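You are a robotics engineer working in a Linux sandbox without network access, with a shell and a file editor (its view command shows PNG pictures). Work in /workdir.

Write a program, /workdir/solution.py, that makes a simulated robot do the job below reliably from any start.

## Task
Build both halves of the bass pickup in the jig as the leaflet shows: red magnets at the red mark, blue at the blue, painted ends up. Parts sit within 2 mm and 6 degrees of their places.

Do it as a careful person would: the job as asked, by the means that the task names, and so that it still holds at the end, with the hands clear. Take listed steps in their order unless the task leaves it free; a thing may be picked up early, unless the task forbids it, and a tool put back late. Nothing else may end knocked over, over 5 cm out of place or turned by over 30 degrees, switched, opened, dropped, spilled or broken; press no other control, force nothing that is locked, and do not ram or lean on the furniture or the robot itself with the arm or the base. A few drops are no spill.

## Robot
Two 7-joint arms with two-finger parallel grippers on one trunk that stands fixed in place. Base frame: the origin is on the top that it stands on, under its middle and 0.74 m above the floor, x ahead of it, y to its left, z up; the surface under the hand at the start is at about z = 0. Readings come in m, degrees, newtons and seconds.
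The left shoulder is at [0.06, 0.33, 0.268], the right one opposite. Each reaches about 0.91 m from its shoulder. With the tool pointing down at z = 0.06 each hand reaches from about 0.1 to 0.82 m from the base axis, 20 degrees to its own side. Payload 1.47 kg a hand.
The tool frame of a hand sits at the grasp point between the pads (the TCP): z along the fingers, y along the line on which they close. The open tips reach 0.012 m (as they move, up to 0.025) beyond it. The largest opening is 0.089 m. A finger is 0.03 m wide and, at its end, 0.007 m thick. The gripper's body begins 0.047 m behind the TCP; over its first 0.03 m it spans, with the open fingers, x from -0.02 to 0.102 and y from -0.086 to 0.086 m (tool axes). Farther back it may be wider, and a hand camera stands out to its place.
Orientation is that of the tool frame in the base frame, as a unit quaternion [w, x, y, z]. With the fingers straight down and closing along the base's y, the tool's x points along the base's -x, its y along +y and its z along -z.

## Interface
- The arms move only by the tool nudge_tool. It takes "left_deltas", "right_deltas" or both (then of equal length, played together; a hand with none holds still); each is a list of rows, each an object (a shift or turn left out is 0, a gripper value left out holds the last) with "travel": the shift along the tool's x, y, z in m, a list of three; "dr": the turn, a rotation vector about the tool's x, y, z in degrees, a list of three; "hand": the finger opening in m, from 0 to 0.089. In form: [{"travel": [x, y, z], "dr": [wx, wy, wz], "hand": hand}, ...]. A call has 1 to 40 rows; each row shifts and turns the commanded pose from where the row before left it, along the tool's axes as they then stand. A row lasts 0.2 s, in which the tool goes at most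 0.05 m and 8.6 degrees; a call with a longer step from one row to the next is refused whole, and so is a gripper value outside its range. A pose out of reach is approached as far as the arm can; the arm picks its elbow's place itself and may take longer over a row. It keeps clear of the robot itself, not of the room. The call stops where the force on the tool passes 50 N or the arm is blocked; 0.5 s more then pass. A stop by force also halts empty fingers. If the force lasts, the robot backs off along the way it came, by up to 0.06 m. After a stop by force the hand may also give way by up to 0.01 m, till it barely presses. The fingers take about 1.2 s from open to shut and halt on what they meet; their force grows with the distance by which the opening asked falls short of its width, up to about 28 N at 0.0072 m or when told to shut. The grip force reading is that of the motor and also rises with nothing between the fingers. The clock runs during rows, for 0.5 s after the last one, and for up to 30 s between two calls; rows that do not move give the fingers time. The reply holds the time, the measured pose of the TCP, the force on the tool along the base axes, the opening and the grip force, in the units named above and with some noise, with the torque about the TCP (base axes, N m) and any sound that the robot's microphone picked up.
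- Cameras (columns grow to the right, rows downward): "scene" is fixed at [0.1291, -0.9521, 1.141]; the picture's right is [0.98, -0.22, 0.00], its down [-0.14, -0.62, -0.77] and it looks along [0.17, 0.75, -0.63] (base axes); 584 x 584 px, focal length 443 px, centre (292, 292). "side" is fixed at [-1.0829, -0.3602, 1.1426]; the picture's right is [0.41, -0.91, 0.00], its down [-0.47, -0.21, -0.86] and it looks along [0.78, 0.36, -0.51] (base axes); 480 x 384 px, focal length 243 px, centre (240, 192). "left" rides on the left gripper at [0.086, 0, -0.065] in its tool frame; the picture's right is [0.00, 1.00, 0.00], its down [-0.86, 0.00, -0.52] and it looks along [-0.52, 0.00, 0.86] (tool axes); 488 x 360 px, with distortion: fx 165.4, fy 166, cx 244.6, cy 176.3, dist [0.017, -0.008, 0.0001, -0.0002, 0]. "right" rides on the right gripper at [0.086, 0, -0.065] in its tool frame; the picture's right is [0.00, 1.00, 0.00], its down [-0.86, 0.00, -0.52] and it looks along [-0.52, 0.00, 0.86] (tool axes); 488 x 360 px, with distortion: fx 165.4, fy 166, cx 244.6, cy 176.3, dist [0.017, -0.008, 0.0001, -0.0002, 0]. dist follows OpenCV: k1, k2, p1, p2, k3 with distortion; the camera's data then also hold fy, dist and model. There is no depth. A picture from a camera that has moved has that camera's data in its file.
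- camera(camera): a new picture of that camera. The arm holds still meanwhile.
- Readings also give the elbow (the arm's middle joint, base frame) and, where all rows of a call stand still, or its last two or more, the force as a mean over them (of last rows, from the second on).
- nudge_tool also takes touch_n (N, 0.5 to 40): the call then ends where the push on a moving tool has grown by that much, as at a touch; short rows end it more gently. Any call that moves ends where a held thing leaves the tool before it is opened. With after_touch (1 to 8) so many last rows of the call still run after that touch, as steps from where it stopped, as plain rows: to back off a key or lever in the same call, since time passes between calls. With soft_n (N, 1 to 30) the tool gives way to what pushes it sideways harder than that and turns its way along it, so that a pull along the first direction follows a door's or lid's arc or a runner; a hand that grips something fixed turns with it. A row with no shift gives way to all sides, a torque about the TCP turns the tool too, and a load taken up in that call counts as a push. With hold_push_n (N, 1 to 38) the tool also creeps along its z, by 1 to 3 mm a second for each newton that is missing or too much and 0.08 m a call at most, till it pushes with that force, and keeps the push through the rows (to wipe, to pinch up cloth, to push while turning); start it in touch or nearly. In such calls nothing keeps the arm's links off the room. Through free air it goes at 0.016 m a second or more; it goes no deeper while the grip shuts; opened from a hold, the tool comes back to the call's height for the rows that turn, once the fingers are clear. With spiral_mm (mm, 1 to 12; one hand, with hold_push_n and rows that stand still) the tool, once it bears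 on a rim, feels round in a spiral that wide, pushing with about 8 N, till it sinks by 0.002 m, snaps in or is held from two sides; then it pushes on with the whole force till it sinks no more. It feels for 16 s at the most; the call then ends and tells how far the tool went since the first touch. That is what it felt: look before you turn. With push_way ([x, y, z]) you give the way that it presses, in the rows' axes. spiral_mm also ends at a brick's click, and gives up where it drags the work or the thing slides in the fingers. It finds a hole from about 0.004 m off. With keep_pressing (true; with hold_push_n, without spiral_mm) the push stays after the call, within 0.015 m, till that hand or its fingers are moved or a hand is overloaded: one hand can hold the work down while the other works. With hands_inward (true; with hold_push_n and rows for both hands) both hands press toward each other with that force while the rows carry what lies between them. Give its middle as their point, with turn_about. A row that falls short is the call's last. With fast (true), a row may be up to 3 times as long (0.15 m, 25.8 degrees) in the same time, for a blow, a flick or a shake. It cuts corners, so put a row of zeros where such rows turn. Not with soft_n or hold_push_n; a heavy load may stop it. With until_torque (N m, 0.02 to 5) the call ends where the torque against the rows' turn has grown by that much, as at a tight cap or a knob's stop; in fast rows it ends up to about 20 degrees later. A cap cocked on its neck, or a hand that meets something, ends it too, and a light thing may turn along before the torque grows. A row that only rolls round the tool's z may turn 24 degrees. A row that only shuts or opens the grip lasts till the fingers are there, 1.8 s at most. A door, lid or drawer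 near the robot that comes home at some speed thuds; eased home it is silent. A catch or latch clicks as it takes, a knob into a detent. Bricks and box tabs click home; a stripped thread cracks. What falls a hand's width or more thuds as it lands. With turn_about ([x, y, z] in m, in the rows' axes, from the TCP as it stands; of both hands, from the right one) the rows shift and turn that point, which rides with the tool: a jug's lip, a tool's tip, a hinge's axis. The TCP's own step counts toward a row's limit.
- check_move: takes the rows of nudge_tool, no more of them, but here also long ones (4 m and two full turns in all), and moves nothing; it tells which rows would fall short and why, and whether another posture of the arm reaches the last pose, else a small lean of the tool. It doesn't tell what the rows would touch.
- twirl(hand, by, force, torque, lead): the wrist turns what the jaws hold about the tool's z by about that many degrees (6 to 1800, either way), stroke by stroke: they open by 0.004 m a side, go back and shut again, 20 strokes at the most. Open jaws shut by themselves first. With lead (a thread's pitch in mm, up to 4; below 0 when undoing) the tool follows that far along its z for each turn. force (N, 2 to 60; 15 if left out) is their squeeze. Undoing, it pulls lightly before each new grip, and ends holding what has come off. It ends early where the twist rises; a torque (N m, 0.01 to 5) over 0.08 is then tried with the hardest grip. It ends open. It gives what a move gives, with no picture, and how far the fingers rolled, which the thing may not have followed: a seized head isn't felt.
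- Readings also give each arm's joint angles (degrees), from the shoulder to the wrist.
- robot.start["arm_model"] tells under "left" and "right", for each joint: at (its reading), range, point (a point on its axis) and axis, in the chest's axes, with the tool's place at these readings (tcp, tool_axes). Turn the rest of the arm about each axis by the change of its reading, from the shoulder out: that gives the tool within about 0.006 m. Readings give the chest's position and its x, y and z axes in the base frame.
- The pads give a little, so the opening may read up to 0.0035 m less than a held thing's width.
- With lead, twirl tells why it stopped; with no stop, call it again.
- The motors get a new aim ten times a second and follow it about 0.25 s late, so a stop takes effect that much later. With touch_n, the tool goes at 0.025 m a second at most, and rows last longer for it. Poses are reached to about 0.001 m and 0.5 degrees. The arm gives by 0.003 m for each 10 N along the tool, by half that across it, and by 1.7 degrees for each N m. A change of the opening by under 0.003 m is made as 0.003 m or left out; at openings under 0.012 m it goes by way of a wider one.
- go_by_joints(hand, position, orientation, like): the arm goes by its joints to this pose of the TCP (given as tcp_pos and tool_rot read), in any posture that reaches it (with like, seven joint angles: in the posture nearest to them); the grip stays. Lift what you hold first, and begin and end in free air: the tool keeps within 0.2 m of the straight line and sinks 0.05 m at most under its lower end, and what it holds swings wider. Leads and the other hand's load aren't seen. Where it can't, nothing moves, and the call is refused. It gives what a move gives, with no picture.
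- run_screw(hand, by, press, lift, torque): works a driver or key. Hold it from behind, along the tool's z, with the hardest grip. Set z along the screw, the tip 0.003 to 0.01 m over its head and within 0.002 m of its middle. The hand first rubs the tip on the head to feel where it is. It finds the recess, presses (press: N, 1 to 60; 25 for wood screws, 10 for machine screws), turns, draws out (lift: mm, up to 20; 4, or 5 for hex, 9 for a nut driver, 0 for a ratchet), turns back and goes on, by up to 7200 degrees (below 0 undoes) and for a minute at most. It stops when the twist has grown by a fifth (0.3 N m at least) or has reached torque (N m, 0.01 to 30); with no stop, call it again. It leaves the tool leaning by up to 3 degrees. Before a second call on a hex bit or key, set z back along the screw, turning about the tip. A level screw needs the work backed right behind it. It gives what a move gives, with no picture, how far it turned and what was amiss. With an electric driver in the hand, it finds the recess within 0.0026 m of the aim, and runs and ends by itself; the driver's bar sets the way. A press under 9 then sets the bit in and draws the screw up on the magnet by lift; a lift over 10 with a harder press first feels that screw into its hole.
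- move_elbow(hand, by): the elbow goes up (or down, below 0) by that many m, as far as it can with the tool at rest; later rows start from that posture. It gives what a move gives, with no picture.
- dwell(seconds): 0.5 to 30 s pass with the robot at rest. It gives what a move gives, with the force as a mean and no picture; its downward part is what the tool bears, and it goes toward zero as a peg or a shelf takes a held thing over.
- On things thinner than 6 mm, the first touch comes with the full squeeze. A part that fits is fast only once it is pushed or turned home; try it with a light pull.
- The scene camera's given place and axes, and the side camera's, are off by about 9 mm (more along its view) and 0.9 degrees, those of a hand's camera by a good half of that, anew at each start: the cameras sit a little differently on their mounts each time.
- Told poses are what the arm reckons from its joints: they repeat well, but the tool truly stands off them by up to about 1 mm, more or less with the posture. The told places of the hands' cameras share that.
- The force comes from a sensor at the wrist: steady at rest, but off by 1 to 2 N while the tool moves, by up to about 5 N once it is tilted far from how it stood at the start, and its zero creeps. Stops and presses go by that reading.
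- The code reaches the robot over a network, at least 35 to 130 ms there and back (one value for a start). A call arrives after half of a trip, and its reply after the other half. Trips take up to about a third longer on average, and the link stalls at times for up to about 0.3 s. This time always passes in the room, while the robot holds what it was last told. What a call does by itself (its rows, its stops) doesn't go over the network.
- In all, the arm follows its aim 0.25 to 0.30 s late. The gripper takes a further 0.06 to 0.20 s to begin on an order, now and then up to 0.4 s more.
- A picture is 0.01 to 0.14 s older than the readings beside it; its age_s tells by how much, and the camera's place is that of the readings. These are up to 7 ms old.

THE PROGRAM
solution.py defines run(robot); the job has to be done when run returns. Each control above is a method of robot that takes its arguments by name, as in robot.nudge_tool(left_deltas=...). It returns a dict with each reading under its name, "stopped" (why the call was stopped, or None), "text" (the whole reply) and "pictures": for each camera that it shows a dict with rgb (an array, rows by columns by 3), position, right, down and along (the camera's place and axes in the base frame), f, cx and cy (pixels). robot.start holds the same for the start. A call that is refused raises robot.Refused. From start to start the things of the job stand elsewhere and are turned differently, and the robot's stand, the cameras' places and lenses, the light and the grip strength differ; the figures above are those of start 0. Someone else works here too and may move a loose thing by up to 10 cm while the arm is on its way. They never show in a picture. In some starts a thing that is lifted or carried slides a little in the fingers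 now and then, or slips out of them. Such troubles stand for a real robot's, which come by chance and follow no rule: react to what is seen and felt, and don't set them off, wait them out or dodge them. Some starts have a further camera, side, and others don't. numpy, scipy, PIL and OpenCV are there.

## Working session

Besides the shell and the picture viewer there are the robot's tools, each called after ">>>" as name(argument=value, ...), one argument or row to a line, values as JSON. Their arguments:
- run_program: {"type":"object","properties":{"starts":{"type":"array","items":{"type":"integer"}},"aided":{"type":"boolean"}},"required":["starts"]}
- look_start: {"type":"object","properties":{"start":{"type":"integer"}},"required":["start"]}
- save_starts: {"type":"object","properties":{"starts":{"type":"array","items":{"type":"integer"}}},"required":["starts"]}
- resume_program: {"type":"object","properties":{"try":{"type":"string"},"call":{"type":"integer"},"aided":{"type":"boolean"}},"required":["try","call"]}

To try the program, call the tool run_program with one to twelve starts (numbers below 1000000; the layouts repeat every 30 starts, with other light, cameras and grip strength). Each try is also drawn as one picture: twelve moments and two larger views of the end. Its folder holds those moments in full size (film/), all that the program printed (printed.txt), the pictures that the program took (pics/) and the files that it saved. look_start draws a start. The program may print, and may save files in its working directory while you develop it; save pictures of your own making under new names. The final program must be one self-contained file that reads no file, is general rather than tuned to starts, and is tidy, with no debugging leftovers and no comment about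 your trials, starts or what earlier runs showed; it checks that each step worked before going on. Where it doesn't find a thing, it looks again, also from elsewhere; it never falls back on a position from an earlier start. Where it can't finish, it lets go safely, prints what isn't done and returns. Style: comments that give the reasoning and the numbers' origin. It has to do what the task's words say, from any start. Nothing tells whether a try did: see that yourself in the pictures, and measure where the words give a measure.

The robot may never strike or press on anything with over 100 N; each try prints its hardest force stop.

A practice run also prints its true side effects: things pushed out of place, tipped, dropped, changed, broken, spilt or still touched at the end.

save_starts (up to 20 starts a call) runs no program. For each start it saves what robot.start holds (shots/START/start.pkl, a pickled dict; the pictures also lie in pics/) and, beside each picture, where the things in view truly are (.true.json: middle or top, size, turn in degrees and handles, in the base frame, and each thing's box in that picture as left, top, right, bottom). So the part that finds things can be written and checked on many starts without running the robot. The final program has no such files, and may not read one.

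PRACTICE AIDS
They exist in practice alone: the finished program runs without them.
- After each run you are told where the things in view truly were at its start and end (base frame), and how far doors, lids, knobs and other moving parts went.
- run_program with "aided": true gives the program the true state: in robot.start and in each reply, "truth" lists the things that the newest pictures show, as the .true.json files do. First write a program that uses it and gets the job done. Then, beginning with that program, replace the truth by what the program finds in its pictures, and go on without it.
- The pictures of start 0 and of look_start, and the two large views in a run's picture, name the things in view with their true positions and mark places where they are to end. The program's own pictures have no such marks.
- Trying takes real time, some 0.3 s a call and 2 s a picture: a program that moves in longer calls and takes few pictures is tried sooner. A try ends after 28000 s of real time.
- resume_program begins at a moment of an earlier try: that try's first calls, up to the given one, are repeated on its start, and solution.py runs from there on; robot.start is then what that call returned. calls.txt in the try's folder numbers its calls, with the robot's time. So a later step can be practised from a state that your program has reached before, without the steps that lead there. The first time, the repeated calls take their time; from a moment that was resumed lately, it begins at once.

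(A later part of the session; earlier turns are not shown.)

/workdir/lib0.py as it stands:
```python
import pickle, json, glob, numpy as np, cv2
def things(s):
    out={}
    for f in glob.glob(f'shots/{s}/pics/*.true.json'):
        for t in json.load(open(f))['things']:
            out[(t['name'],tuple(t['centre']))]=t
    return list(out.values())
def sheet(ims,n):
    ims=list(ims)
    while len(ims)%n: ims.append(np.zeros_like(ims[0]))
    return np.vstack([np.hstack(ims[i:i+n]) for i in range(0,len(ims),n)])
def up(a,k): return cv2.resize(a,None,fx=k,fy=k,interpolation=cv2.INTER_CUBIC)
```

```bash
cd /workdir && cat src/f_job.py
```

```text
# --------------------------------------------------------------------------- the job

HOVER = 0.048       # finger tips at this height clear everything on the bench
STATIONS = {"left": (0.02, 0.155, 0.29, 0.425), "right": (-0.115, -0.25, -0.385, -0.52)}
SWEEPS = ((0.285, 0.0), (0.23, 0.04), (0.31, -0.04))    # the camera's x and a sideways shift, by turns
PATIENCE = 10      # setbacks in all
# Where to try next, in mm along the tool's x and y, if a part lands on a rim. The holes and
# nests catch 0.7 mm; the arm scatters by half of that, and the camera is least sure along x.
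SEARCH = ((0, 0), (0, 0), (1, 0), (-1, 0), (0, 0.8), (0, -0.8), (2, 0), (-2, 0))


def survey_pose(arm, x, y):
    """Leaning by 15 degrees, the camera looks nearly straight down from 0.245 m and takes in
    a strip 0.3 m deep. The fingers stay above the clutter at the bench's ends. Out there the
    hand turns outward, which keeps its last joint off the limit."""
    yaw = arm.outward * max(arm.outward * heading([x, y] - arm.column) + 20, 0)
    axes = pointing_down(yaw) @ about_y(15)
    return Pose([x, y, 0] - axes @ arm.eye, axes).at_height(0.16)


def looking_at(point, yaw, z):
    """A pose from which the camera sees a point clear of the fingers."""
    axes = pointing_down(yaw)
    return Pose(point - axes[:, 0] * 0.03, axes).at_height(z)


class Job:
    def __init__(self, robot):
        self.arms = [Arm(robot, side) for side in ("left", "right")]
        self.bench = Bench(self.arms)
        self.busy = self.arms[0]        # the arm that is at work; the other one waits aside
        self.load = self.grip = None    # what it holds, and how
        self.sweeps = self.fumbles = 0

    # ---- taking turns

    def other(self, arm):
        return self.arms[arm is self.arms[0]]

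    def park(self, arm):
        """Turned outward and back, an arm leaves the other one most room at its column."""
        if arm.aim.p[0] > -0.2:
            arm.go(Pose([-0.27, 0.7 * arm.outward, 0.3], pointing_down(-110 * arm.outward)))

    def use(self, arm):
        self.park(self.other(arm))
        self.busy = arm

    @contextlib.contextmanager
    def trying(self, arm, tool):
        """If the work at a tool pose fails, another one is preferred next time. Slips come by chance."""
        try:
            yield
        except Setback as setback:
            if not isinstance(setback, Slip):
                self.bench.failed.append((arm, tool))
            raise

    # ---- looking

    def sweep(self):
        """Pictures along the whole bench, from other places each time."""
        x, shift = SWEEPS[self.sweeps % len(SWEEPS)]
        self.sweeps += 1
        views = []
        for arm, order in ((self.busy, 1), (self.other(self.busy), -1)):
            self.use(arm)
            for y in STATIONS[arm.side][::order]:
                arm.go(survey_pose(arm, x, y + shift), hand=OPEN)
                views.append(arm.look())
        return views

    def calibrate(self, arm):
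        """The cameras sit up to a centimetre off their told places. Seen from three sides
        and heights, the jig's labels tell by how much."""
        self.use(arm)
        views = []
        for yaw, z in ((0, 0.08), (90 * arm.outward, 0.07), (180, 0.10)):
            poses = [looking_at(self.bench.jig.p, yaw + swing, z) for swing in (0, 30, -30)]
            arm.go(min(poses, key=lambda pose: max(strain(arm, pose), 3)), hand=OPEN)
            views.append(arm.look())
        jig = calibrate_on(views, self.bench.jig)
        if jig.match < 0.8:
            arm.mount = np.zeros(6)
            raise Setback(f"the {arm.side} camera could not be calibrated")
        self.bench.jig, arm.calibrated = jig, True

    def find_jig(self, views):
        guesses = [guess for guess in map(jig_in, views) if guess]
        for guess in guesses + [self.bench.jig] * bool(self.bench.jig):
            seated = [Thing(slot.kind, guess @ self.bench.place_of(slot)) for slot in self.bench.slots if slot.filled]
            close = [view.past(seated, 2 * MM) for view in nearest_views(views, guess.p)]
            pose = best_fit(close, flat_shape("jig"), around(guess), leeway(4, 4, 2, 0, 0, 3))
            if pose.match > 0.6 or not close[0].arm.calibrated:
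                self.bench.jig = (pose if close[0].arm.calibrated else guess).at_height(JIG_TOP)
                return
        raise Setback("the jig is not in sight")

    def sight_jig(self, view):
        """The jig in a close picture. What is measured against it in the same picture is
        free of the errors in the arm's readings."""
        view = view.past(self.bench.seated(), 2 * MM)
        jig = best_fit([view], flat_shape("jig"), around(self.bench.jig), leeway(3, 3, 1, 0.3, 0.3, 2))
        if jig.match < 0.6 or jig.seen < 0.12:
            raise Setback("the jig is not where it was")
        self.bench.jig = jig.levelled().at_height(JIG_TOP)
        return jig

    def sight_coil(self, view, jig, half):
        """Follow a coil within the play of its nest."""
        bench, top = self.bench, UP * TOP["coil"]
        coil = fit([view], flat_shape("coil", bench.open_holes(half)), jig @ bench.coils[half].shifted(top),
                   leeway(0.7, 0.7, 0.2, 0, 0, 1), (2.5, 1.5, 1.5))
        if coil.match > 0.5:
            bench.coils[half] = (jig.inv() @ coil).levelled().at_height(0)

    def take_stock(self):
        """Find the jig, the stand and every part that is not in its place yet."""
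        bench, views = self.bench, self.sweep()
        self.find_jig(views)
        for arm in (self.busy, self.other(self.busy)):
            if not arm.calibrated:
                self.calibrate(arm)
        self.audit()
        wanted = [slot.kind for slot in bench.missing()]
        found = [thing for part in ("plate", "coil", "cover") if part in wanted
                 for thing in find_parts(views, part, wanted.count(part), bench.is_loose)]
        bench.stand = find_stand(views) or bench.stand
        coils = [Box(thing.kind, thing.pose) for thing in found + bench.seated() if thing.part == "coil"]
        for colour in set(wanted) & set(COLOURS):       # a glint on a coil's copper can pass for red paint
            found += [thing for thing in find_magnets(views, colour, bench.jig, bench.floor_under)
                      if bench.is_loose(thing) and clearance(thing.pose([CAP]), coils) > 1.5 * MM]
        # A cover that sits askew on its coil shows no dark holes; it is looked for there.
        for slot in bench.slots:
            if slot.kind == "cover" and slot.tried and not slot.filled:
                found.append(Thing("cover", bench.jig @ bench.place_of(slot)))
                found[-1].pose.match = 0.45
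        for thing in found:
            thing.pose.match -= 0.35 * sum(np.linalg.norm(thing.pose.p - ghost) < 0.008 for ghost in bench.ghosts)
        # There are no spare parts, so of each kind only the likeliest count.
        bench.loose = [thing for part in dict.fromkeys(wanted) for thing in distinct(
            [thing for thing in found if thing.part == part], 0.005, 0)[:wanted.count(part)]]

    def is_seated(self, view, jig, slot):
        """Whether a picture shows the slot's part in its place, well within 2 mm and 6 degrees."""
        bench = self.bench
        if slot.kind in COLOURS:
            want = jig @ bench.place_of(slot)
            pose = fit([view], magnet_shape(slot.kind), want, leeway(1, 1, swell=BLEED), (2.5, 1.5, 1.5))
        else:
            want = jig @ Pose(NEST[slot.half] + UP * TOP[slot.kind])
            holes = bench.open_holes(slot.half) if slot.kind == "coil" else ()
            pose = best_fit([view], flat_shape(slot.kind, holes), around(want, 1.5 * MM), leeway(1.5, 1.5, 1, 2, 2, 3))
        off = want.inv() @ pose
        # With one end on a bracket, a part tilts by 3 degrees or more.
        good = convinces(slot.kind, pose) and abs(off.p).max() < 1.6 * MM and off.tilt < 2.5 and abs(off.yaw) < 4
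        # An empty nest has much the same outline as a plate.
        good = good and (slot.kind in COLOURS or kind_by_colour(view, want) == slot.kind)
        if good and slot.kind == "coil":
            self.sight_coil(view, jig, slot.half)
        return good

    def audit(self):
        """Look at each half again, to see which of its topmost parts are in their places."""
        for half in COLOURS:
            slots = [slot for slot in self.bench.slots if slot.half == half and slot.tried and not slot.buried]
            doubtful = slots
            # Seen along the row, a magnet that stands on the coil would pass for one in the next hole.
            poses = [looking_at(self.bench.jig(NEST[half]), self.bench.jig.yaw + yaw, 0.085) for yaw in (50, 130, 230, 310)]
            choices = sorted(itertools.product(self.arms, poses), key=lambda choice: (
                strain(*choice) + 3 * (choice[0] is not self.busy) + angle_between(choice[0].aim, choice[1]) / 100))
            for arm, pose in choices[:2]:       # a doubt has to stand from a second side
                if doubtful:
                    self.use(arm)
                    arm.go(pose, hand=OPEN)
                    view = arm.look()
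                    jig = self.sight_jig(view)
                    doubtful = [slot for slot in doubtful if not self.is_seated(view, jig, slot)]
            for slot in slots:
                slot.filled = False
                if slot not in doubtful:
                    self.bench.fill(slot)

    # ---- taking

    def sight_part(self, view, thing):
        """A loose part from close by, just before it is taken."""
        shape = loose_shape(thing.kind, thing.lies)
        if thing.lies:
            pose = best_fit([view], shape, around(thing.pose), leeway(0, 3, 3, 8, swell=BLEED))
            turned = fit_lying([view], thing.kind, pose(CAP))
            pose = turned if turned.match > pose.match + 0.05 else pose
        elif thing.kind in COLOURS:
            pose = best_fit([view], shape, around(thing.pose), leeway(3, 3, swell=BLEED))
        else:
            pose = fit_flat([view], thing.kind, thing.pose)
        if not convinces(thing.kind, pose):
            self.bench.ghosts.append(thing.pose.p)
            raise Setback(f"a {thing.kind} part is not where it was")
        thing.pose = pose

    def close_on(self, arm, thing, grip):
        """Slide the open fingers along the thing and shut them. Returns the grip as it came out."""
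        hold = thing.pose @ grip.held.inv()
        arm.move(hold.backed((hold.inv() @ arm.aim).p[2] * -1))
        arm.feel(hold, 4, slow=0.010)
        if (hold.inv() @ arm.pose).p[2] < -3.5 * MM:
            raise Setback(f"the fingers met something on their way to a {thing.kind} part")
        held = arm.pose.inv() @ thing.pose
        arm.grip(0)
        if not -4 * MM < arm.opening - grip.width < 2 * MM:     # the pads give by up to 3.5 mm
            arm.grip(max(grip.opening, arm.opening + 6 * MM))
            raise Setback(f"the fingers did not get hold of a {thing.kind} part")
        grip = copy.copy(grip)      # shutting has centred and squared the thing between the pads
        grip.held = Pose([held.p[0], grip.held.p[1], held.p[2]], grip.held.R)
        return grip

    def take(self, plan):
        """Pick a thing up, unless it turns out to need another plan."""
        arm, thing, grip = plan.arm, plan.thing, plan.grip
        self.use(arm)
        thing.pose.R = plan.pose.R
        hold = thing.pose @ grip.held.inv()
        height = max(HOVER - hold(grip.fingers)[:, 2].min(), 0.022)
        with contextlib.suppress(OutOfReach), self.trying(arm, hold):
            arm.go(hold.backed(height / -hold.R[2, 2]), then=[hold], hand=grip.opening)
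            self.sight_part(arm.look(), thing)
            seen = thing.pose @ grip.held.inv()
            if np.linalg.norm(seen.p - hold.p) < 0.012 and angle_between(seen, hold) < 25:
                self.grip, self.load = self.close_on(arm, thing, grip), thing
        if self.load:
            self.fumbles = 0
            self.bench.loose.remove(thing)
            arm.move(arm.aim.raised(0.02), step=0.01)       # a magnet has to come straight out of its hole

    def offer(self):
        """Hold the load out so that the side that is to be its top faces the other arm: aslant
        for a quarter turn, level for half a turn. Returns it as that arm is to take it."""
        arm, load = self.busy, self.load
        if load.lies:
            arm.go(Pose([0.28, 0, 0.10], pointing_down(90 * arm.outward) @ about_y(50)))
            return Thing(load.kind, arm.pose @ self.grip.held)
        # The other hand spreads wider round these, so the camera has to hang away from it.
        upturned = load.kind == "upturned cover"
        arm.go(Pose([0.30, 0, 0.18], pointing_down(-90 * arm.outward) @ about_y(-90 if upturned else -50)))
        middle = arm.pose(self.grip.held(-UP * SIZE[load.kind][2] / 2))
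        along, up = -arm.outward * arm.pose.R[:, 1], arm.pose.R[:, 2] if upturned else -arm.pose.R[:, 0]
        return Thing(load.part, Pose(middle + up * SIZE[load.part][2] / 2, np.c_[along, np.cross(up, along), up]))

    def sight_offer(self, views, thing):
        """The part in the other hand. A cover that lay on its edge may show its open side."""
        kinds = (thing.part, "upturned cover") if thing.part == "cover" else (thing.kind,)
        loose = leeway(2, 2, 2, swell=BLEED) if thing.kind in COLOURS else leeway(2, 3, 3, 6)
        thing = max((Thing(kind, best_fit(views, loose_shape(kind), around(thing.pose), loose)) for kind in kinds),
                    key=lambda thing: thing.pose.match)
        if thing.pose.match < 0.5:
            raise Setback(f"the {thing.part} part is not where the other hand should hold it")
        return thing

    def hand_over(self, slot):
        """No single hand can stand a part up that lies on its side or upside down. So one
        hand holds it out, and the other takes it as if it stood."""
        giver, taker, given = self.busy, self.other(self.busy), self.grip
        thing = self.offer()
        _, grip = self.bench.taking_grip(taker, thing, slot)
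        hold = thing.pose @ grip.held.inv()
        taker.go(hold.backed(0.10), then=[hold], hand=grip.opening)
        try:
            views = []
            for aside, back in ((0.04, 0.04), (-0.04, 0.04), (0, 0.014)):       # from either side, for the depth
                taker.move(thing.pose @ grip.held.inv() @ Pose([0, aside, -back]), step=0.02)
                views.append(taker.look())
                if len(views) > 1:
                    thing = self.sight_offer(views, thing)
            grip = self.close_on(taker, thing, grip)
        except Setback:
            taker.move(taker.aim.backed(0.10), step=0.02)
            raise
        self.busy, self.grip, self.load = taker, grip, Thing(thing.kind, thing.pose.levelled())
        giver.grip(given.opening)
        giver.move(giver.aim.backed(0.08), step=0.02)
        self.park(giver)

    # ---- placing

    def sight_load(self, view, doubt):
        """Where the load sits in the hand. Mostly as it was taken, but it may have slid."""
        kind, held = self.load.kind, self.grip.held
        if view.arm.opening < self.grip.width - 4 * MM:
            raise Slip(f"a {kind} part has slipped out of the hand")
        shape = loose_shape(kind, body=True)
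        if kind in COLOURS:
            # One view can't tell a magnet's depth, and a shadow on it looks like a shift. So
            # the grip's own figures stand until a miss gives reason to doubt them.
            pose = fit([view], shape, view.tool @ held, leeway(0.2, 0.2), (1.5, 1.5))
            slides = [held.varied([x * MM, 0, 0, 0, np.radians(pitch), 0])
                      for x in (0, 3, -3) for pitch in (0, 12, -12) if doubt and pose.match < 0.45]
            loose = leeway(1.5, 0.4, 0, 0, 5)
        else:
            pose = fit([view], shape, view.tool @ held, leeway(1, 1, 1, 0.3, 0.3, 1))
            slides = [held.shifted([x * MM, 0, z * MM]) for x in (0, 4, -4) for z in (0, 3, -3)]
            loose = leeway(3, 3, 3, 3, 8, 2)
        if pose.match < 0.8 and slides:
            slid = best_fit([view], shape, [view.tool @ slide for slide in slides], loose)
            pose = slid if slid.match > pose.match + 0.15 else pose
        if pose.match < 0.4 and kind not in COLOURS:
            raise Setback(f"a {kind} part does not sit in the hand as it should")
        return view.tool.inv() @ pose

    def let_go(self, opening):
        arm = self.busy
        if arm.aim.p[2] < arm.pose.p[2] + 0.5 * MM:     # tips that bear on something jam as they open
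            arm.move(arm.aim.at_height(arm.pose.p[2] + MM))
        arm.grip(opening)
        self.load = None
        arm.move(arm.aim.raised(0.012), step=0.01)

    def try_in(self, slot, spin, attempt):
        """Line the load up by sight and lower it by touch. Returns whether it went in."""
        arm, kind = self.busy, slot.kind
        view = arm.look()
        held = self.sight_load(view, attempt > 0)
        view = view.past([Thing(kind, view.tool @ held)], MM)
        jig = self.sight_jig(view)
        if kind in COLOURS:
            self.sight_coil(view, jig, slot.half)
        goal = (jig @ self.bench.place_of(slot).spun(spin)).raised(LET_GO[kind]) @ held.inv()
        goal = goal.shifted(about_z(goal.yaw)[:, :2] @ SEARCH[attempt] * MM)
        drop = RIM[kind] - LET_GO[kind]
        arm.settle(goal.raised(drop + 2 * MM))
        # A magnet is let go on its way down; the rest is set down, and the arm gives 2 mm at 7 N.
        beyond = 0 if kind in COLOURS else 2.5 * MM
        arm.feel(arm.aim.at_height(goal.p[2] - beyond), 7, step=MM)
        short = arm.pose.p[2] - goal.p[2]
        if short < 1.8 * MM:
            return True
        arm.move(arm.aim.at_height(goal.p[2] + max(drop, short) + 0.007), step=0.01)
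        if kind in COLOURS and short > drop + 1.5 * MM and not attempt:      # it has slid down
            self.grip.held = self.grip.held.shifted([0, 0, min(short - drop, 6 * MM)])
        return False

    def seat(self, slot):
        """Carry the load to its slot, put it in and check it."""
        arm, bench, kind = self.busy, self.bench, slot.kind
        _, target = bench.easiest(arm, self.grip, self.load, bench.ways_in(self.load, slot))
        if target is None:
            raise Setback(f"the way is not free for {slot}")
        spin = round(((bench.jig @ bench.place_of(slot)).inv() @ target).yaw)
        goal = target @ self.grip.held.inv()
        with self.trying(arm, goal):
            arm.go(goal.raised(RIM[kind] - LET_GO[kind] + 0.008), then=[goal])
            slot.tried = True
            if not any(self.try_in(slot, spin, attempt) for attempt in range(len(SEARCH))):
                self.put_aside()        # it may sit askew in the fingers, so it is taken anew
                raise Setback(f"{slot} would not go in")
        self.let_go(self.grip.width + 0.007)
        bench.fill(slot)        # if in doubt, until the audit says otherwise from two sides
        backs = [arm.aim.shifted(-arm.aim.R[:, 0] * by).at_height(0.09) for by in (0.02, 0)]
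        arm.move(arm.first_in_reach(backs), hand=0.05)
        view = arm.look()
        jig = self.sight_jig(view)
        if kind in COLOURS:
            self.sight_coil(view, jig, slot.half)
        if not self.is_seated(view, jig, slot):
            raise Setback(f"{slot} does not seem to sit right")

    def put_aside(self):
        arm, bench, thing = self.busy, self.bench, self.load
        _, target = bench.easiest(arm, self.grip, thing, bench.spare_places(thing))
        if target is None:
            raise Setback("there is no spare place")
        goal = target @ self.grip.held.inv()
        with self.trying(arm, goal):
            arm.go(goal.raised(0.025), then=[goal])
            self.sight_jig(arm.look().past([Thing(thing.kind, arm.pose @ self.grip.held)], 2 * MM))
        arm.feel(goal.raised(-0.004), 3, slow=0.012)
        self.let_go(self.grip.width + 0.007)
        thing.pose, target.match = target, 1.0
        bench.loose.append(thing)

    # ---- the whole

    def advance(self, slot):
        """One move toward filling a slot."""
        if not self.load:
            plan, slot = self.bench.best_plan(slot, self.busy)
            self.take(plan)
        if not self.load:
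            return
        wanted = slot is not None and self.load.part == slot.kind and self.fumbles < 3
        if wanted and self.grip.to_pass:
            self.hand_over(slot)
        if wanted and self.load.upright:
            self.seat(slot)
        else:
            self.put_aside()

    def recover(self):
        """After a setback: get clear, and look again at whatever may have changed."""
        for arm in self.arms:
            arm.rise()
        arm = self.busy
        if self.load:
            arm.grip(0)     # a stop by force halts the fingers; empty ones now shut
            if arm.opening < self.grip.width - 4 * MM:
                self.load = None
        if not self.load:
            self.take_stock()
            return
        self.fumbles += 1
        self.use(arm)
        views = []
        for shift in (0.06, -0.06):
            y = self.bench.jig.p[1] + shift
            arm.go(survey_pose(arm, SWEEPS[self.fumbles % len(SWEEPS)][0], y))
            views.append(arm.look())
        self.find_jig(views)

    def build(self):
        for _ in range(PATIENCE):
            try:
                self.recover()
                for _ in range(3 * len(self.bench.slots)):      # a part may need a second plan and a move aside
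                    if self.bench.missing():
                        self.advance(self.bench.missing()[0])
                self.audit()
                if not self.bench.missing():
                    return
            except Setback as setback:
                print(f"{setback}; looking again")

    def set_down(self):
        """The last resort: lower the load where the hand is."""
        self.busy.feel(self.busy.aim.at_height(tip_reach(0)), 3)
        self.let_go(self.grip.width + 0.007)

    def finish(self):
        """Leave nothing in the hands, and the hands clear of the work."""
        for step in (self.put_aside, self.set_down):
            try:
                if self.load:
                    step()
            except Setback as setback:
                print(setback)
        try:
            self.park(self.busy)
        except Setback as setback:
            print(setback)


def run(robot):
    job = Job(robot)
    job.build()
    job.finish()
    missing = [str(slot) for slot in job.bench.missing()]
    print("Not done: " + "; ".join(missing) if missing else "Both halves are built.")
```

```bash
cd /workdir && cat src/dev3.py src/dev4.py mk.sh lg.sh ed.py vt2.py t8.py t22.py t23.py
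```

```text
# ---- development wrapper
import pickle, time, sys, traceback
LOG=[]; _T0=time.time(); _F=open('dbg.txt','w')
def dbg(*a): print(*a,file=_F,flush=True)
def mm(v): return np.round(np.asarray(v)*1000,1).tolist()
def ps(P): return '%s yaw %.1f tilt %.1f'%(mm(P.p),P.yaw,P.tilt)+(' m %.2f s %.2f'%(P.match,getattr(P,'seen',-1)) if hasattr(P,'match') else '')
_NAMES={'coil on edge':'wound','cover on edge':'pickup cover','upturned cover':'pickup cover','plate':'plate','coil':'wound','cover':'cover','red':'north','blue':'south','jig':'jig'}
_S={'truth':None,'job':None}
def tr(kind,pose):
    T=[t for t in _S['truth'] or [] if _NAMES[kind] in t['name']]
    if not T: return ''
    c=pose([0,0,-SIZE[kind][2]/2]); t=min(T,key=lambda t:np.linalg.norm(t['centre']-c))
    return 'TRUE d %s yaw %s tilt %s'%(mm(c-t['centre']),t['yaw'],t['tilt'])
def _look(self):
    o=self.robot.camera(camera=self.side); v=View(o['pictures'][self.side],self); _S['truth']=o.get('truth')
    j=_S['job']; tag=sys._getframe(1).f_code.co_name
    rep={k:x for k,x in self.reply.items() if k not in('pictures','truth','arm_model')}
    st=dict(mount=self.mount.copy(),eye=self.eye,jig=j.bench.jig and (j.bench.jig.p,j.bench.jig.R),load=j.load and (j.load.kind,j.grip.held.p,j.grip.held.R),
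            coils={k:(c.p,c.R) for k,c in j.bench.coils.items()},filled=[s.filled for s in j.bench.slots])
    o=dict(o); o['state']=st; LOG.append((tag,self.side,rep,o)); dbg('  look #%d %s t %.0f'%(len(LOG)-1,tag,self.reply['clock'])); return v
Arm.look=_look
def _wrap(cls,name,after):
    f=getattr(cls,name)
    def g(self,*a,**k):
        try: r=f(self,*a,**k)
        except Setback as e:
            if cls is Job: dbg('  !!',name,e)
            raise
        after(self,r,*a,**k); return r
    setattr(cls,name,g)
def _rel(s): return 'p %s f %s w %.1f'%(mm(s.pose.p),s.force.tolist(),s.opening*1000)
_wrap(Arm,'settle',lambda s,r,goal:dbg('    settle miss',mm((goal.inv()@s.pose).p),'%.2f'%(goal.inv()@s.pose).yaw))
_wrap(Arm,'feel',lambda s,r,pose,*a,**k:dbg('    feel',r,'short',mm((pose.inv()@s.pose).p),_rel(s)))
_wrap(Arm,'grip',lambda s,r,*a:dbg('    grip',_rel(s)))
_go=Arm.go
def _g(s,goal,*a,**k):
    try: _go(s,goal,*a,**k)
    except OutOfReach as e: dbg('    OOR',e,ps(goal),s.joints.round().tolist()); raise
Arm.go=_g
_wrap(Arm,'swing',lambda s,r,p,j:dbg('    POSTURE',s.side,j.round().tolist(),s.joints.round().tolist()) if abs(j-s.joints).max()>8 else None)
_wrap(Job,'sight_jig',lambda s,r,v:dbg('    jig',ps(r)))
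_wrap(Job,'sight_coil',lambda s,r,v,j,h:dbg('    coil',h,mm(s.bench.coils[h].p-NEST[h]),'%.2f'%s.bench.coils[h].yaw,'m %.2f s %.2f'%(_S['fit'].match,_S['fit'].seen)))
_wrap(Job,'sight_part',lambda s,r,v,t:dbg('    part',ps(t.pose),tr(t.kind,t.pose)))
_wrap(Job,'sight_offer',lambda s,r,v,t:dbg('    offer',r.kind,ps(r.pose),'moved',ps(t.pose.inv()@r.pose)))
_wrap(Job,'sight_load',lambda s,r,v,d:dbg('    load',ps(r),'m %.2f'%_S['fit'].match,'blind',tr(s.load.kind,v.tool@s.grip.held)))
_wrap(Job,'try_in',lambda s,r,sl,sp,a:dbg('    TRY',sl.kind,a,r))
_wrap(Job,'close_on',lambda s,r,a,t,g:dbg('    held',ps(r.held)))
_wrap(Job,'calibrate',lambda s,r,a:dbg('  cal',a.side,mm(a.mount[:3]),np.degrees(a.mount[3:]).round(2),ps(s.bench.jig)))
_wrap(Job,'take_stock',lambda s,r:[dbg('  loose',t.kind,ps(t.pose)) for t in s.bench.loose])
_wrap(Job,'is_seated',lambda s,r,v,j,sl:dbg('    seated',sl,r,'off',ps((j@s.bench.place_of(sl)).inv()@_S['seat']),'m %.2f s %.2f'%(_S['seat'].match,_S['seat'].seen),tr(sl.kind,_S['seat'])))
_wrap(Bench,'best_plan',lambda s,r,sl,b:dbg('PLAN',sl,'ASIDE' if r[1] is None else '',r[0].arm.side,r[0].thing.kind,'cost %.1f drawback %.1f'%(r[0].cost,r[0].grip.drawback),ps(r[0].pose),'real %.0f'%(time.time()-_T0)))
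for _n in('hand_over','seat','put_aside','take','audit','recover'): _wrap(Job,_n,lambda s,r,*a,_n=_n:dbg('  done',_n))
_fit=fit
def fit(*a,**k):
    r=_fit(*a,**k); _S['fit']=r
    if sys._getframe(1).f_code.co_name=='is_seated': _S['seat']=r
    return r
_bf=best_fit
def best_fit(*a,**k):
    r=_bf(*a,**k)
    if sys._getframe(1).f_code.co_name=='is_seated': _S['seat']=r
    return r
_init=Job.__init__
class _P:
    def __init__(s,r): s.r=r
    def __getattr__(s,n):
        f=getattr(s.r,n)
        if n not in('go_by_joints','move_elbow','nudge_tool'): return f
        def g(**k):
            try: o=f(**k)
            except s.r.Refused as e: dbg('    REFUSED',n,str(e)[:300]); raise
            if o['stopped'] and 'touch_n' not in k: dbg('    STOP',o['stopped'][:200],'t',o['clock'])
            return o
        return g
def _i(s,r): _init(s,_P(r)); _S['job']=s
Job.__init__=_i
_run=run
def run(robot):
    try: _run(robot)
    except Exception: dbg(traceback.format_exc()); print(traceback.format_exc())
    pickle.dump(LOG,open('log.pkl','wb')); dbg('END real %.0f'%(time.time()-_T0))

# ---- experiment: tumble the coils and covers, then survey
def tumble(job,modes):
    B=job.bench; rng=np.random.default_rng(int(abs(job.arms[0].mount[0])*1e6))
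    for kind,mode in modes:
      try:
        th=[t for t in B.loose if t.kind==kind and not hasattr(t,'done')]
        P=[]
        for t in th:
            g=from_above(kind,0,.006,0,True)
            for arm in job.arms:
                c,pose=B.easiest(arm,g,t,B.turnings(t))
                if pose is not None: P.append(Plan(c,arm,t,g,pose))
        if not P: dbg('no endwise grip',kind); continue
        plan=min(P,key=lambda p:p.cost); at=plan.pose.p.copy(); job.take(plan)
        if not job.load: continue
        dbg('TUMBLE',kind,mode)
        if mode=='half':
            job.load=Thing('upturned cover',job.load.pose); job.hand_over([s for s in B.slots if s.kind=='cover'][0])
            dbg('now',job.load.kind); arm=job.busy
            poses=[Pose([at[0],at[1],.07],pointing_down(y)) for y in rng.permutation(np.arange(0,360,20))]
            arm.go([p for p in poses if strain(arm,p)<3][0])
        else:
            arm=job.busy; tilt,z={'soft':(72,.058),'drop':(90,.11),'fall':(25,.11)}[mode]
            poses=[Pose([at[0],at[1],z],pointing_down(y)@about_y(tilt)) for y in rng.permutation(np.arange(0,360,15))]
            poses=[p for p in poses if strain(arm,p.raised(.05))<2 and np.hypot(*(p.backed(.2).p[:2]-job.other(arm).column))>.27 and p.backed(.25).p[0]<.33 and abs(p.backed(.25).p[1])<.45 and arm.can_descend_to(p)]
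            arm.go(poses[0] if poses else arm.aim)
        arm.grip(OPEN); job.load=None; arm.rise()
      except Setback as e:
        dbg('tumble setback',e); job.recover()
_build=Job.build
def _b(self):
    self.recover()
    tumble(self,MODES)
    if SURVEY_ONLY:
        for _ in range(2): self.sweep()
    else:
        self.bench.slots=[s for s in self.bench.slots if s.kind not in COLOURS]; _build(self)
Job.build=_b
MODES=[('cover','half'),('cover','soft'),('coil','soft'),('coil','soft')]
SURVEY_ONLY=False
#!/bin/bash
# mk.sh [dev]
cd /workdir; cat src/{a_head,b_arm,c_view,d_find,e_plan,f_job}.py > solution.py
[ "$1" = dev ] && cat src/dev3.py >> solution.py
python3 -m py_compile solution.py && wc -l solution.py
#!/bin/bash
# compact log
grep -v "look #\|    jig\|    coil \|  done\|  loose" runs/$1/dbg.txt | sed 's/ at the red mark/@R/;s/ at the blue mark/@B/;s/yaw /y/g;s/tilt /t/g;s/, /,/g;s/  */ /g' | cut -c1-${2:-150}
def sub(path,a,b):
    path='src/'+path+'.py'
    s=open(path).read(); assert s.count(a)==1,(path,a,s.count(a)); open(path,'w').write(s.replace(a,b))
def between(path,a,b,new):
    path='src/'+path+'.py'
    s=open(path).read(); i=s.index(a); j=s.index(b,i) if b else len(s); open(path,'w').write(s[:i]+new+s[j:])
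from vt import *
import sys,time
G=load(['a_head','b_arm','c_view','d_find','e_plan','f_job']); globals().update(G)
def ps(P): return '%s yaw %.1f tilt %.1f'%((P.p*1000).round(1).tolist(),P.yaw,P.tilt)+(' m %.2f s %.2f'%(P.match,getattr(P,'seen',-1)) if hasattr(P,'match') else '')
def logviews(run):
    out=[]
    for i,(tag,side,rep,o) in enumerate(pickle.load(open(f'runs/{run}/log.pkl','rb'))):
        a=FA(side); st=o['state']; a.mount=st['mount']; a.eye=st['eye']; Arm.read(a,rep)
        v=View(o['pictures'][side],a); v.tag=tag; v.truth=o.get('truth'); v.st=st; v.i=i; v.run=run
        v.jig=st['jig'] and Pose(*st['jig']); v.kind=st['load'] and st['load'][0]; v.held=st['load'] and Pose(*st['load'][1:])
        v.coils={k:Pose(*c) for k,c in st['coils'].items()}
        out.append(v)
    return out
def crop(v,point,r=30,k=6,items=(),gain=1):
    u=v.project(np.array(point)).round().astype(int); u=np.clip(u,r,[488-r,360-r])
    im=draw(v,items,k,(u[0]-r,u[1]-r,u[0]+r,u[1]+r),gain)
    cv2.putText(im,'%s#%d'%(v.run[3:],v.i),(3,14),0,.45,(0,255,255),1); return im
def grid(ims,name,n=4,size=320):
    ims=[cv2.resize(i,(size,size)) for i in ims]
    while len(ims)%n: ims.append(np.zeros_like(ims[0]))
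    cv2.imwrite(f'v/{name}.png',np.vstack([np.hstack(ims[i:i+n]) for i in range(0,len(ims),n)]))
# detector check on the surveys of logged runs
from vt2 import *
from t3 import report, truth
def surveys(V):
    out=[];cur=[]
    for v in V:
        if v.tag=='sweep': cur.append(v)
        if len(cur)==8: out.append(cur); cur=[]
    return out
def check(run,maxn=3):
    V=logviews(run); last={v.arm.side:v.arm.mount for v in V}
    for v in V: v.arm.mount=last[v.arm.side]
    arms={}
    for v in V: v.arm=arms.setdefault(v.arm.side,v.arm)
    for S in surveys(V)[:maxn]:
        nxt=[v for v in V if v.i>S[-1].i and v.tag not in('calibrate','sweep')] or [S[-1]]
        B=Bench([]); B.jig=nxt[0].jig; B.coils=nxt[0].coils
        for s,f in zip(B.slots,S[0].st['filled']): s.filled=f
        t0=time.time(); B.stand=find_stand(S)
        W=[s.kind for s in B.missing()]; th=[t for p in ("plate","coil","cover") if p in W for t in find_parts(S,p,W.count(p),B.is_loose)]+sum((find_magnets(S,c,B.jig,B.floor_under) for c in COLOURS),[])
        print('==',run,S[0].i,'t %.1f'%(time.time()-t0),sum(s.filled for s in B.slots)); report(th,truth(S))
if __name__=='__main__':
    for r in sys.argv[1:]: check(r)
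from vt2 import *
from t8 import surveys
def S_(run):
    V=logviews(run); arms={}; last={v.arm.side:v.arm.mount for v in V}
    for v in V: v.arm.mount=last[v.arm.side]; v.arm=arms.setdefault(v.arm.side,v.arm)
    return surveys(V)
if __name__=='__main__':
  ims=[]
  for run,pts in (('031_start10',[('coil',(0.249,-0.089,0.036),56),('cover',(0.314,0.313,0.031),-116),('coil',(0.323,0.153,0.034),0)]),('031_start19',[('cover',(0.401,0.29,0.036),128)])):
    for S in S_(run)[-2:]:
      for kind,p,yaw in pts:
        close=nearest_views(S,np.array(p)); out=[]
        dims=[(L,W,d) for L in(50,52,54,56) for W in(12,13,14,16) for d in (2,)] if kind=='coil' else [(L,W,0) for L in(55,57,59,61) for W in(13,14)]
        for L,W,d in dims:
            o=oblong(L*MM,W*MM,ANY,-UP*d*MM,2*MM)
            gs=[Pose(p,about_z(yaw)).varied(np.radians([0,0,0,0,a,0])) for a in(0,10,-10)]
            P=best_fit(close,lambda e:o,gs,leeway(2,2,2,8,8,4)); out.append((round(P.match,2),L,W,round(P.p[2]*1000,1),round(P.tilt)))
        print(run,kind,sorted(out)[::-1][:6])
from t22 import *
for run in('031_start10','031_start19','031_start12','030_start16'):
  SS=S_(run); 
  for S in SS[-2:]:
    print('==',run,S[0].i,{tuple(np.round(t['centre'],3).tolist()):(t['name'][-5:],t['tilt']) for v in S for t in v.truth or [] if ('wound' in t['name'] or 'pickup cover' in t['name'])})
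    t0=time.time()
    for part in("coil","cover"):
        for t in find_parts(S,part,2,lambda t:True)[:4]: print('   ',t.kind,ps(t.pose))
    print('   t %.1f'%(time.time()-t0))
```

```bash
cd /workdir && ./lg.sh 032_start28 170 | grep -v "settle\|held \[\|TRY .* 0 True\|grip p\|POSTURE" | head -120; cat runs/032_start28/printed.txt; cat vt.py t3.py
```

```text
 cal right [-3.6,3.8,-0.8] [-0.04 0.12 0.09] [278.8,-56.5,18.0] y145.5 t0.0 m 0.99 s 0.97
 cal left [3.3,-1.7,4.8] [-0.17 0.12 0.04] [278.6,-56.9,18.0] y145.7 t0.0 m 0.99 s 0.99
 part [399.5,97.8,22.0] y-79.7 t0.0 m 1.00 s 1.00 TRUE d [-0.5,0.8,0.0] y-80.0 t0
 feel False short [-0.1,0.3,0.1] p [399.6,98.1,33.6] f [0.0,0.1,0.1] w 72.8
TUMBLE cover half
 offer upturned cover [302.7,28.2,178.3] y179.1 t77.2 m 0.68 s 0.89 moved [-2.0,-1.6,3.0] y-0.0 t12.8
 offer upturned cover [302.3,28.3,178.4] y179.1 t77.0 m 0.58 s 0.92 moved [0.4,0.1,0.1] y0.0 t0.2
 feel False short [-0.1,0.1,0.2] p [302.5,43.6,175.0] f [0.3,0.7,-0.2] w 42.7
now upturned cover
 part [370.2,294.0,17.9] y-8.4 t17.2 m 0.98 s 1.00 TRUE d [-1.1,-0.0,0.2] y171.0 t18
 feel False short [-0.0,-0.3,-0.6] p [371.1,297.6,29.7] f [0.6,0.7,0.4] w 72.4
TUMBLE cover soft
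 part [322.6,140.4,24.0] y95.7 t0.0 m 0.99 s 1.00 TRUE d [-0.4,0.4,0.0] y-85.0 t0
 feel False short [0.2,0.2,-0.3] p [322.8,140.3,36.0] f [-0.6,0.1,0.4] w 68.3
TUMBLE coil soft
 REFUSED go_by_joints it found no way there; nothing moved
 OOR the right arm finds no way to [ 0.33 -0.213 0.198] [-270.0,-700.0,300.0] y-70.0 t0.0 [16.0,-24.0,-0.0,169.0,105.0,63.0,-147.0]
 !! take the right arm finds no way to [ 0.33 -0.213 0.198]
tumble setback the right arm finds no way to [ 0.33 -0.213 0.198]
PLAN a plate@R right plate cost 1.3 drawback 0.0 [258.3,229.1,17.2] y-87.2 t0.0 real 810
 part [258.7,230.7,18.2] y-86.5 t0.0 m 1.00 s 1.00 TRUE d [-0.3,0.7,0.2] y-87.0 t0
 feel False short [-0.5,-0.0,-0.4] p [258.7,230.2,39.7] f [-0.6,0.7,0.1] w 37.4
 load [0.6,0.2,21.6] y179.9 t0.1 m 0.95 blind TRUE d [-0.3,1.2,0.3] y-35.0 t0
 feel True short [0.2,0.4,-2.4] p [299.3,-97.4,43.1] f [-0.7,0.7,0.7] w 25.9
 seated a plate@R True off [0.0,0.2,0.7] y0.0 t0.3 m 1.00 s 1.00 TRUE d [0.0,0.9,0.9] y-35.0 t0
PLAN a plate@B right plate cost 15.3 drawback 3.8 [280.9,298.4,10.7] y-99.7 t0.0 real 927
 part [280.6,303.3,15.3] y-100.7 t0.0 m 0.73 s 1.00 TRUE d [21.6,163.3,-2.7] y-92.0 t0
 feel False short [-0.6,-0.3,0.5] p [281.8,311.8,39.0] f [0.3,0.8,-0.5] w 36.0
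 load [-14.1,0.4,20.5] y178.5 t14.9 m 0.58 blind TRUE d [-40.4,83.4,15.9] y-35.0 t0
 feel True short [2.0,0.1,-6.7] p [251.9,-10.3,50.1] f [0.1,1.3,-0.2] w 25.9
 TRY plate 0 False
 load [-1.2,0.3,13.0] y179.8 t10.6 m 0.63 blind TRUE d [-40.9,81.1,13.2] y-35.0 t0
 STOP stopped in row 2 (right hand): the force on the tool passed its limit at 63 N (the readings are from after the stop); the commanded pose is now the measured one t 3
 !! try_in the right arm was stopped in row 2 (right hand): the force on the tool passed its limit at 63 N (the readings are from after the stop)
 !! seat the right arm was stopped in row 2 (right hand): the force on the tool passed its limit at 63 N (the readings are from after the stop)
 load [0.5,0.3,8.6] y179.6 t6.6 m 0.93 blind TRUE d [-40.9,82.7,13.0] y-35.0 t0
 STOP stopped in row 2 (right hand): the force on the tool passed its limit at 126 N (the readings are from after the stop); the commanded pose is now the measured one t 
 !! try_in the right arm was stopped in row 2 (right hand): the force on the tool passed its limit at 126 N (the readings are from after the stop)
 !! seat the right arm was stopped in row 2 (right hand): the force on the tool passed its limit at 126 N (the readings are from after the stop)
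 load [-1.3,0.1,9.1] y178.8 t4.5 m 0.61 blind TRUE d [-40.5,82.8,12.3] y-35.0 t0
 STOP stopped in row 2 (right hand): the force on the tool passed its limit at 56 N (the readings are from after the stop); the commanded pose is now the measured one t 4
 !! try_in the right arm was stopped in row 2 (right hand): the force on the tool passed its limit at 56 N (the readings are from after the stop)
 !! seat the right arm was stopped in row 2 (right hand): the force on the tool passed its limit at 56 N (the readings are from after the stop)
 feel True short [2.1,0.3,-7.9] p [215.2,-54.2,47.8] f [-0.2,1.2,0.4] w 25.9
PLAN a plate@B right plate cost 4.0 drawback 3.8 [222.2,-59.3,20.0] y-34.8 t0.0 m 1.00 s -1.00 real 1195
 part [211.3,-51.6,34.2] y-35.0 t0.0 m 1.00 s 1.00 TRUE d [-87.7,46.4,14.2] y-35.0 t0
PLAN a plate@B right plate cost 0.1 drawback 0.0 [211.3,-51.6,34.2] y-35.0 t0.0 m 1.00 s 1.00 real 1203
 part [211.3,-51.2,34.9] y-35.0 t0.0 m 1.00 s 1.00 TRUE d [-87.7,46.8,14.9] y-35.0 t0
 feel False short [-0.2,0.2,-0.3] p [211.6,-51.1,56.3] f [-0.2,0.3,0.2] w 38.5
 load [0.2,0.3,20.8] y179.5 t0.0 m 0.97 blind TRUE d [-40.7,83.0,14.6] y-35.0 t0
 feel True short [0.3,0.1,-3.8] p [258.3,-14.9,44.4] f [-0.6,0.1,1.3] w 25.9
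 seated a plate@B False off [0.7,-1.9,-1.1] y0.1 t1.5 m 0.73 s 1.00 TRUE d [-39.8,85.0,-0.9] y-35.0 t0
 !! seat a plate@B does not seem to sit right
 seated a plate@R False off [-0.2,0.9,0.9] y0.7 t2.7 m 0.98 s 1.00 TRUE d [-0.5,-0.4,1.4] y-35.0 t0
 seated a plate@R True off [-0.1,0.1,0.2] y0.4 t0.4 m 0.93 s 1.00 TRUE d [0.2,0.2,0.6] y-35.0 t0
 seated a plate@B False off [3.4,-0.2,-1.3] y-0.8 t3.3 m 0.68 s 1.00 TRUE d [-42.9,84.6,-0.5] y-35.0 t0
 seated a plate@B False off [-1.5,-0.3,0.4] y0.0 t2.6 m 0.65 s 1.00 TRUE d [-38.8,82.0,0.4] y-35.0 t0
PLAN a plate@B ASIDE left coil cost 0.8 drawback 0.0 [260.6,-17.9,32.9] y145.5 t0.0 m 0.83 s 0.67 real 1418
 part [258.9,-16.8,34.9] y145.7 t0.0 m 0.98 s 1.00 TRUE d [-0.1,0.2,0.9] y145.0 t0
 feel False short [0.0,0.2,-0.3] p [258.8,-17.0,50.3] f [-0.9,0.3,1.4] w 38.5
 feel True short [0.2,0.4,-5.1] p [222.5,-60.1,50.5] f [-1.1,0.4,1.4] w 25.9
 seated a plate@R False off [-0.2,0.8,0.8] y0.5 t2.9 m 0.97 s 1.00 TRUE d [-0.7,-0.1,0.6] y-35.0 t0
 seated a plate@R True off [-0.2,0.2,0.2] y0.4 t0.9 m 0.95 s 1.00 TRUE d [0.3,0.4,0.2] y-35.0 t0
 seated a plate@B False off [0.3,-0.1,0.4] y0.1 t0.6 m 0.68 s 1.00 TRUE d [-40.5,82.9,0.2] y-35.0 t0
 seated a plate@B False off [-0.6,2.0,0.3] y-0.3 t0.9 m 0.72 s 1.00 TRUE d [-41.1,80.3,0.5] y-35.0 t0
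PLAN a plate@B right plate cost 5.1 drawback 3.8 [261.8,146.4,4.6] y-90.9 t0.0 real 1654
 part [260.6,146.2,4.6] y-88.7 t12.3 m 0.83 s 1.00 TRUE d [1.7,6.3,-13.4] y-92.0 t0
 feel True short [-0.5,-0.0,-9.8] p [256.3,133.6,36.5] f [-0.9,0.6,0.7] w 35.7
 !! close_on the fingers met something on their way to a plate part
 !! take the fingers met something on their way to a plate part
 seated a plate@R False off [-0.2,0.8,0.8] y0.6 t2.7 m 0.97 s 1.00 TRUE d [-0.4,-0.9,1.3] y-35.0 t0
 seated a plate@R False off [1.4,-0.3,1.8] y1.2 t3.2 m 0.93 s 1.00 TRUE d [-0.6,1.3,2.5] y-35.0 t0
 seated a plate@B False off [0.3,-0.2,0.2] y0.2 t0.6 m 0.62 s 1.00 TRUE d [-40.4,82.7,1.2] y-35.0 t0
 seated a plate@B False off [-0.6,-1.3,0.7] y-2.4 t0.5 m 0.70 s 1.00 TRUE d [-38.8,83.0,1.1] y-35.0 t0
PLAN a plate@R left plate cost 12.8 drawback 3.8 [298.9,-97.2,19.7] y145.4 t0.0 m 1.00 s 0.67 real 1872
 part [299.5,-98.0,21.1] y145.6 t0.0 m 0.97 s 1.00 TRUE d [0.5,0.0,1.1] y-35.0 t0
 feel False short [0.2,0.1,-0.3] p [307.0,-103.2,45.7] f [-0.3,0.0,1.4] w 36.4
 load [-15.5,0.7,22.3] y179.9 t15.0 m 0.89 blind TRUE d [-0.1,0.1,1.9] y-36.0 t1
 feel False short [0.7,-0.2,-1.1] p [306.5,-102.9,46.4] f [-0.7,0.5,2.2] w 25.9
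 seated a plate@R True off [-0.1,0.1,0.8] y-0.3 t1.2 m 1.00 s 1.00 TRUE d [0.2,-0.4,2.0] y-35.0 t0
PLAN a plate@B left plate cost 1.5 drawback 0.0 [257.5,139.1,17.7] y87.9 t0.0 m 0.59 s 1.00 real 1958
 part [258.3,138.7,19.1] y88.6 t0.0 m 1.00 s 1.00 TRUE d [-0.7,-1.3,1.1] y-92.0 t0
 feel False short [-0.4,-0.5,0.4] p [258.8,139.1,39.8] f [-0.7,0.3,0.4] w 37.4
 load [1.1,1.1,20.1] y178.9 t0.2 m 0.98 blind TRUE d [0.8,-0.7,1.7] y-34.0 t0
 feel True short [0.3,0.6,-6.8] p [258.1,-15.4,46.7] f [-0.9,-0.3,1.2] w 25.9
 TRY plate 0 False
 load [1.5,1.0,19.6] y179.2 t0.4 m 0.98 blind TRUE d [1.1,-0.8,0.8] y-35.0 t1
 feel True short [0.3,0.2,-6.8] p [258.1,-14.9,46.3] f [-0.9,-0.1,1.0] w 25.9
 TRY plate 1 False
 load [1.6,1.0,19.3] y179.2 t0.4 m 0.98 blind TRUE d [1.2,-1.0,1.4] y-35.0 t1
 feel True short [1.0,0.7,-3.7] p [259.5,-16.1,43.2] f [-0.3,-1.3,1.2] w 25.9
 TRY plate 2 True
 seated a plate@B True off [-0.2,-0.2,1.4] y-0.1 t0.8 m 0.98 s 1.00 TRUE d [0.1,-0.0,1.9] y-35.0 t0
PLAN a coil@R left coil cost 0.6 drawback 0.0 [223.3,-62.2,32.2] y145.7 t0.0 m 0.81 s 0.67 real 2052
 part [222.2,-60.6,34.7] y146.1 t0.0 m 1.00 s 1.00 TRUE d [0.2,-0.6,0.7] y145.0 t0
 feel False short [0.1,0.1,0.0] p [222.3,-60.7,49.8] f [-0.8,-0.3,0.9] w 38.1
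 load [0.1,0.6,15.1] y179.5 t0.1 m 0.96 blind TRUE d [-0.0,-0.3,0.7] y146.0 t0
 feel True short [-0.2,0.3,-2.2] p [299.6,-98.4,51.7] f [-1.3,-0.2,0.9] w 25.9
 seated a coil@R True off [0.2,-0.0,-0.5] y0.0 t0.4 m 0.97 s 1.00 TRUE d [0.1,-0.5,0.0] y145.0 t0
PLAN a coil@B left coil on edge cost 1.1 drawback 0.0 [323.7,154.3,34.3] y0.1 t0.0 real 2115
 part [325.3,155.5,33.1] y0.3 t0.0 m 0.96 s 1.00 TRUE d [1.3,1.5,-0.9] y-1.0 t90
 feel False short [-0.0,0.0,0.0] p [325.3,155.5,45.8] f [-1.1,-0.6,0.6] w 67.5
 offer coil [299.4,-23.3,168.6] y179.7 t38.0 m 0.94 s 0.76 moved [0.3,-0.4,-1.6] y0.0 t2.0
 offer coil [299.6,-23.5,168.5] y179.7 t39.4 m 0.91 s 0.84 moved [-0.2,0.2,0.1] y0.0 t1.4
 feel False short [-0.0,-0.1,-0.3] p [299.5,-33.2,180.5] f [0.7,0.8,-0.8] w 38.5
 load [0.4,0.5,15.1] y179.7 t0.0 m 0.95 blind TRUE d [0.0,0.5,-0.4] y146.0 t180
 feel False short [0.0,-0.1,-2.6] p [258.6,-14.9,51.3] f [-1.8,-0.8,6.0] w 25.9
 seated a coil@B True off [0.1,0.0,-0.2] y-0.0 t0.3 m 0.95 s 1.00 TRUE d [-0.6,0.9,-0.1] y145.0 t180
PLAN a cover@R left upturned cover cost 4.9 drawback 0.0 [383.0,290.4,18.8] y174.7 t13.9 m 0.89 s 1.00 real 2262
 part [383.1,289.6,18.9] y174.6 t16.3 m 0.99 s 1.00 TRUE d [0.0,-0.3,0.2] y-6.0 t165
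 feel False short [0.3,0.0,-0.2] p [383.2,293.3,30.3] f [-0.8,-0.7,1.1] w 73.1
 offer cover [300.0,-26.6,178.1] y-179.9 t89.1 m 0.76 s 0.75 moved [0.5,2.2,0.4] y0.0 t0.7
 offer cover [300.3,-26.5,178.1] y-179.9 t89.4 m 0.75 s 0.84 moved [-0.2,-0.1,-0.2] y0.0 t0.3
 feel False short [0.3,-0.0,0.1] p [300.6,-42.2,178.0] f [1.4,1.0,-2.8] w 42.7
 load [-0.0,0.4,16.0] y179.9 t0.0 m 0.92 blind TRUE d [-0.1,1.5,0.3] y-35.0 t0
 feel False short [-0.3,-0.3,-2.4] p [299.2,-97.7,54.0] f [-1.9,-0.2,5.2] w 30.8
 seated a cover@R True off [-0.3,0.5,-0.0] y-0.2 t0.2 m 1.00 s 1.00 TRUE d [0.2,0.4,0.3] y-35.0 t0
PLAN a cover@B right cover cost 7.9 drawback 4.0 [404.2,97.2,9.0] y-78.2 t0.0 real 2452
 part [397.6,97.1,13.0] y-77.7 t0.0 m 0.87 s 1.00 TRUE d [-2.4,1.1,-9.0] y-79.0 t180
 feel False short [-0.2,0.9,-0.8] p [397.6,98.0,25.5] f [-1.3,0.1,3.1] w 72.8
the right arm was stopped in row 2 (right hand): the force on the tool passed its limit at 63 N (the readings are from after the stop); looking again
the right arm was stopped in row 2 (right hand): the force on the tool passed its limit at 126 N (the readings are from after the stop); looking again
the right arm was stopped in row 2 (right hand): the force on the tool passed its limit at 56 N (the readings are from after the stop); looking again
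a plate at the blue mark does not seem to sit right; looking again
no hand can get at the part for a plate at the blue mark; looking again
the fingers met something on their way to a plate part; looking again
a cover at the blue mark would not go in; looking again
Both halves are built.
from lib0 import *
import types
import numpy as np
np.set_printoptions(suppress=True,linewidth=200,precision=3)
def load(parts):
    g={}
    exec(compile(''.join(open(f'src/{p}.py').read() for p in parts),'sol','exec'),g); return g
class FA:
    def __init__(s,side): s.side=side; s.mount=np.zeros(6); s.eye=np.array([.086,0,-.065])
def views(path,g,arms=None):
    arms=arms or {a:FA(a) for a in('left','right')}; out=[]
    for tag,side,rep,o in pickle.load(open(path,'rb')):
        g['Arm'].read(arms[side],rep); v=g['View'](o['pictures'][side],arms[side]); v.tag=tag; v.truth=o.get('truth'); out.append(v)
    return out,arms
def ortho(v,pose,w,h,res=0.00025):
    x=np.arange(-w/2,w/2,res); y=np.arange(h/2,-h/2,-res); X,Y=np.meshgrid(x,y)
    P=pose(np.stack([X,Y,0*X],-1)); return np.clip(v.sample(v.project(P)),0,255).astype(np.uint8)[...,::-1].copy()
def draw(v,items,k=4,box=None,gain=1):
    im=up(np.clip(v.rgb*gain,0,255).astype(np.uint8)[...,::-1],k)
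    for pose,shape in items:
        o=shape(pose.inv()(v.camera().p)); P=pose(o[:,:3]); vis=v.sees(P)
        for u,s in zip(v.project(P),vis):
            cv2.circle(im,tuple(np.round(((u+.5)*k-.5)*8).astype(int)),8,(0,255,0) if s else (255,0,255),-1,cv2.LINE_AA,3)
    if box is not None: im=im[box[1]*k:box[3]*k,box[0]*k:box[2]*k]
    return im
from t2 import *
NAMES={'plate':'plate','coil':'wound','cover':'cover','red':'north','blue':'south'}
def report(things,T):
    used=set(); out=[]
    for th in things:
        c=th.pose([0,0,-SIZE[th.kind][2]/2]); C=[t for t in T if NAMES[th.kind] in t['name']]
        t=min(C,key=lambda t:np.linalg.norm(t['centre']-c)); d=(c-t['centre'])*1000
        ok=np.linalg.norm(d)<8
        if ok: used.add(id(t))
        bad=not ok or abs(th.pose.tilt-t['tilt'])>3 or np.linalg.norm(d)>3 or th.pose.match<.6
        if bad: print('  ',th.kind,'m %.2f'%th.pose.match,('d %s tilt %.0f/%d'%(d.round(1),th.pose.tilt,t['tilt']) if ok else 'FALSE %s'%c.round(3)))
        out.append('%s%.0f'%(th.kind[:3],th.pose.match*100))
    print('  ',' '.join(out))
    for t in T:
        if any(n in t['name'] for n in NAMES.values()) and id(t) not in used: print('   MISSED',t['name'],t['centre'],t['tilt'])
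if __name__=='__main__':
  for s in (0,5,10,11,15,19,20,23,28):
    V,J,T=prep(s); print('==',s)
    S=[v for v in V if v.tag=='s0']
    t0=time.time(); st=find_stand(S)
    def floor(p):
        if np.linalg.norm((st(STAND_HOLES)-p)[:,:2],axis=1).min()<.004: return STAND_HOLE_FLOOR
        return max([0]+[b.top for b in (Box('stand',st),Box('jig',J)) if b.distance(p)[0]<.002])
    th=find_holed(S); t1=time.time(); th+=find_plates(S); t2=time.time(); th+=find_magnets(S,'red',J,floor)+find_magnets(S,'blue',J,floor); t3=time.time()
    report(th,T); print('   t %.1f %.1f %.1f'%(t1-t0,t2-t1,t3-t2))
```

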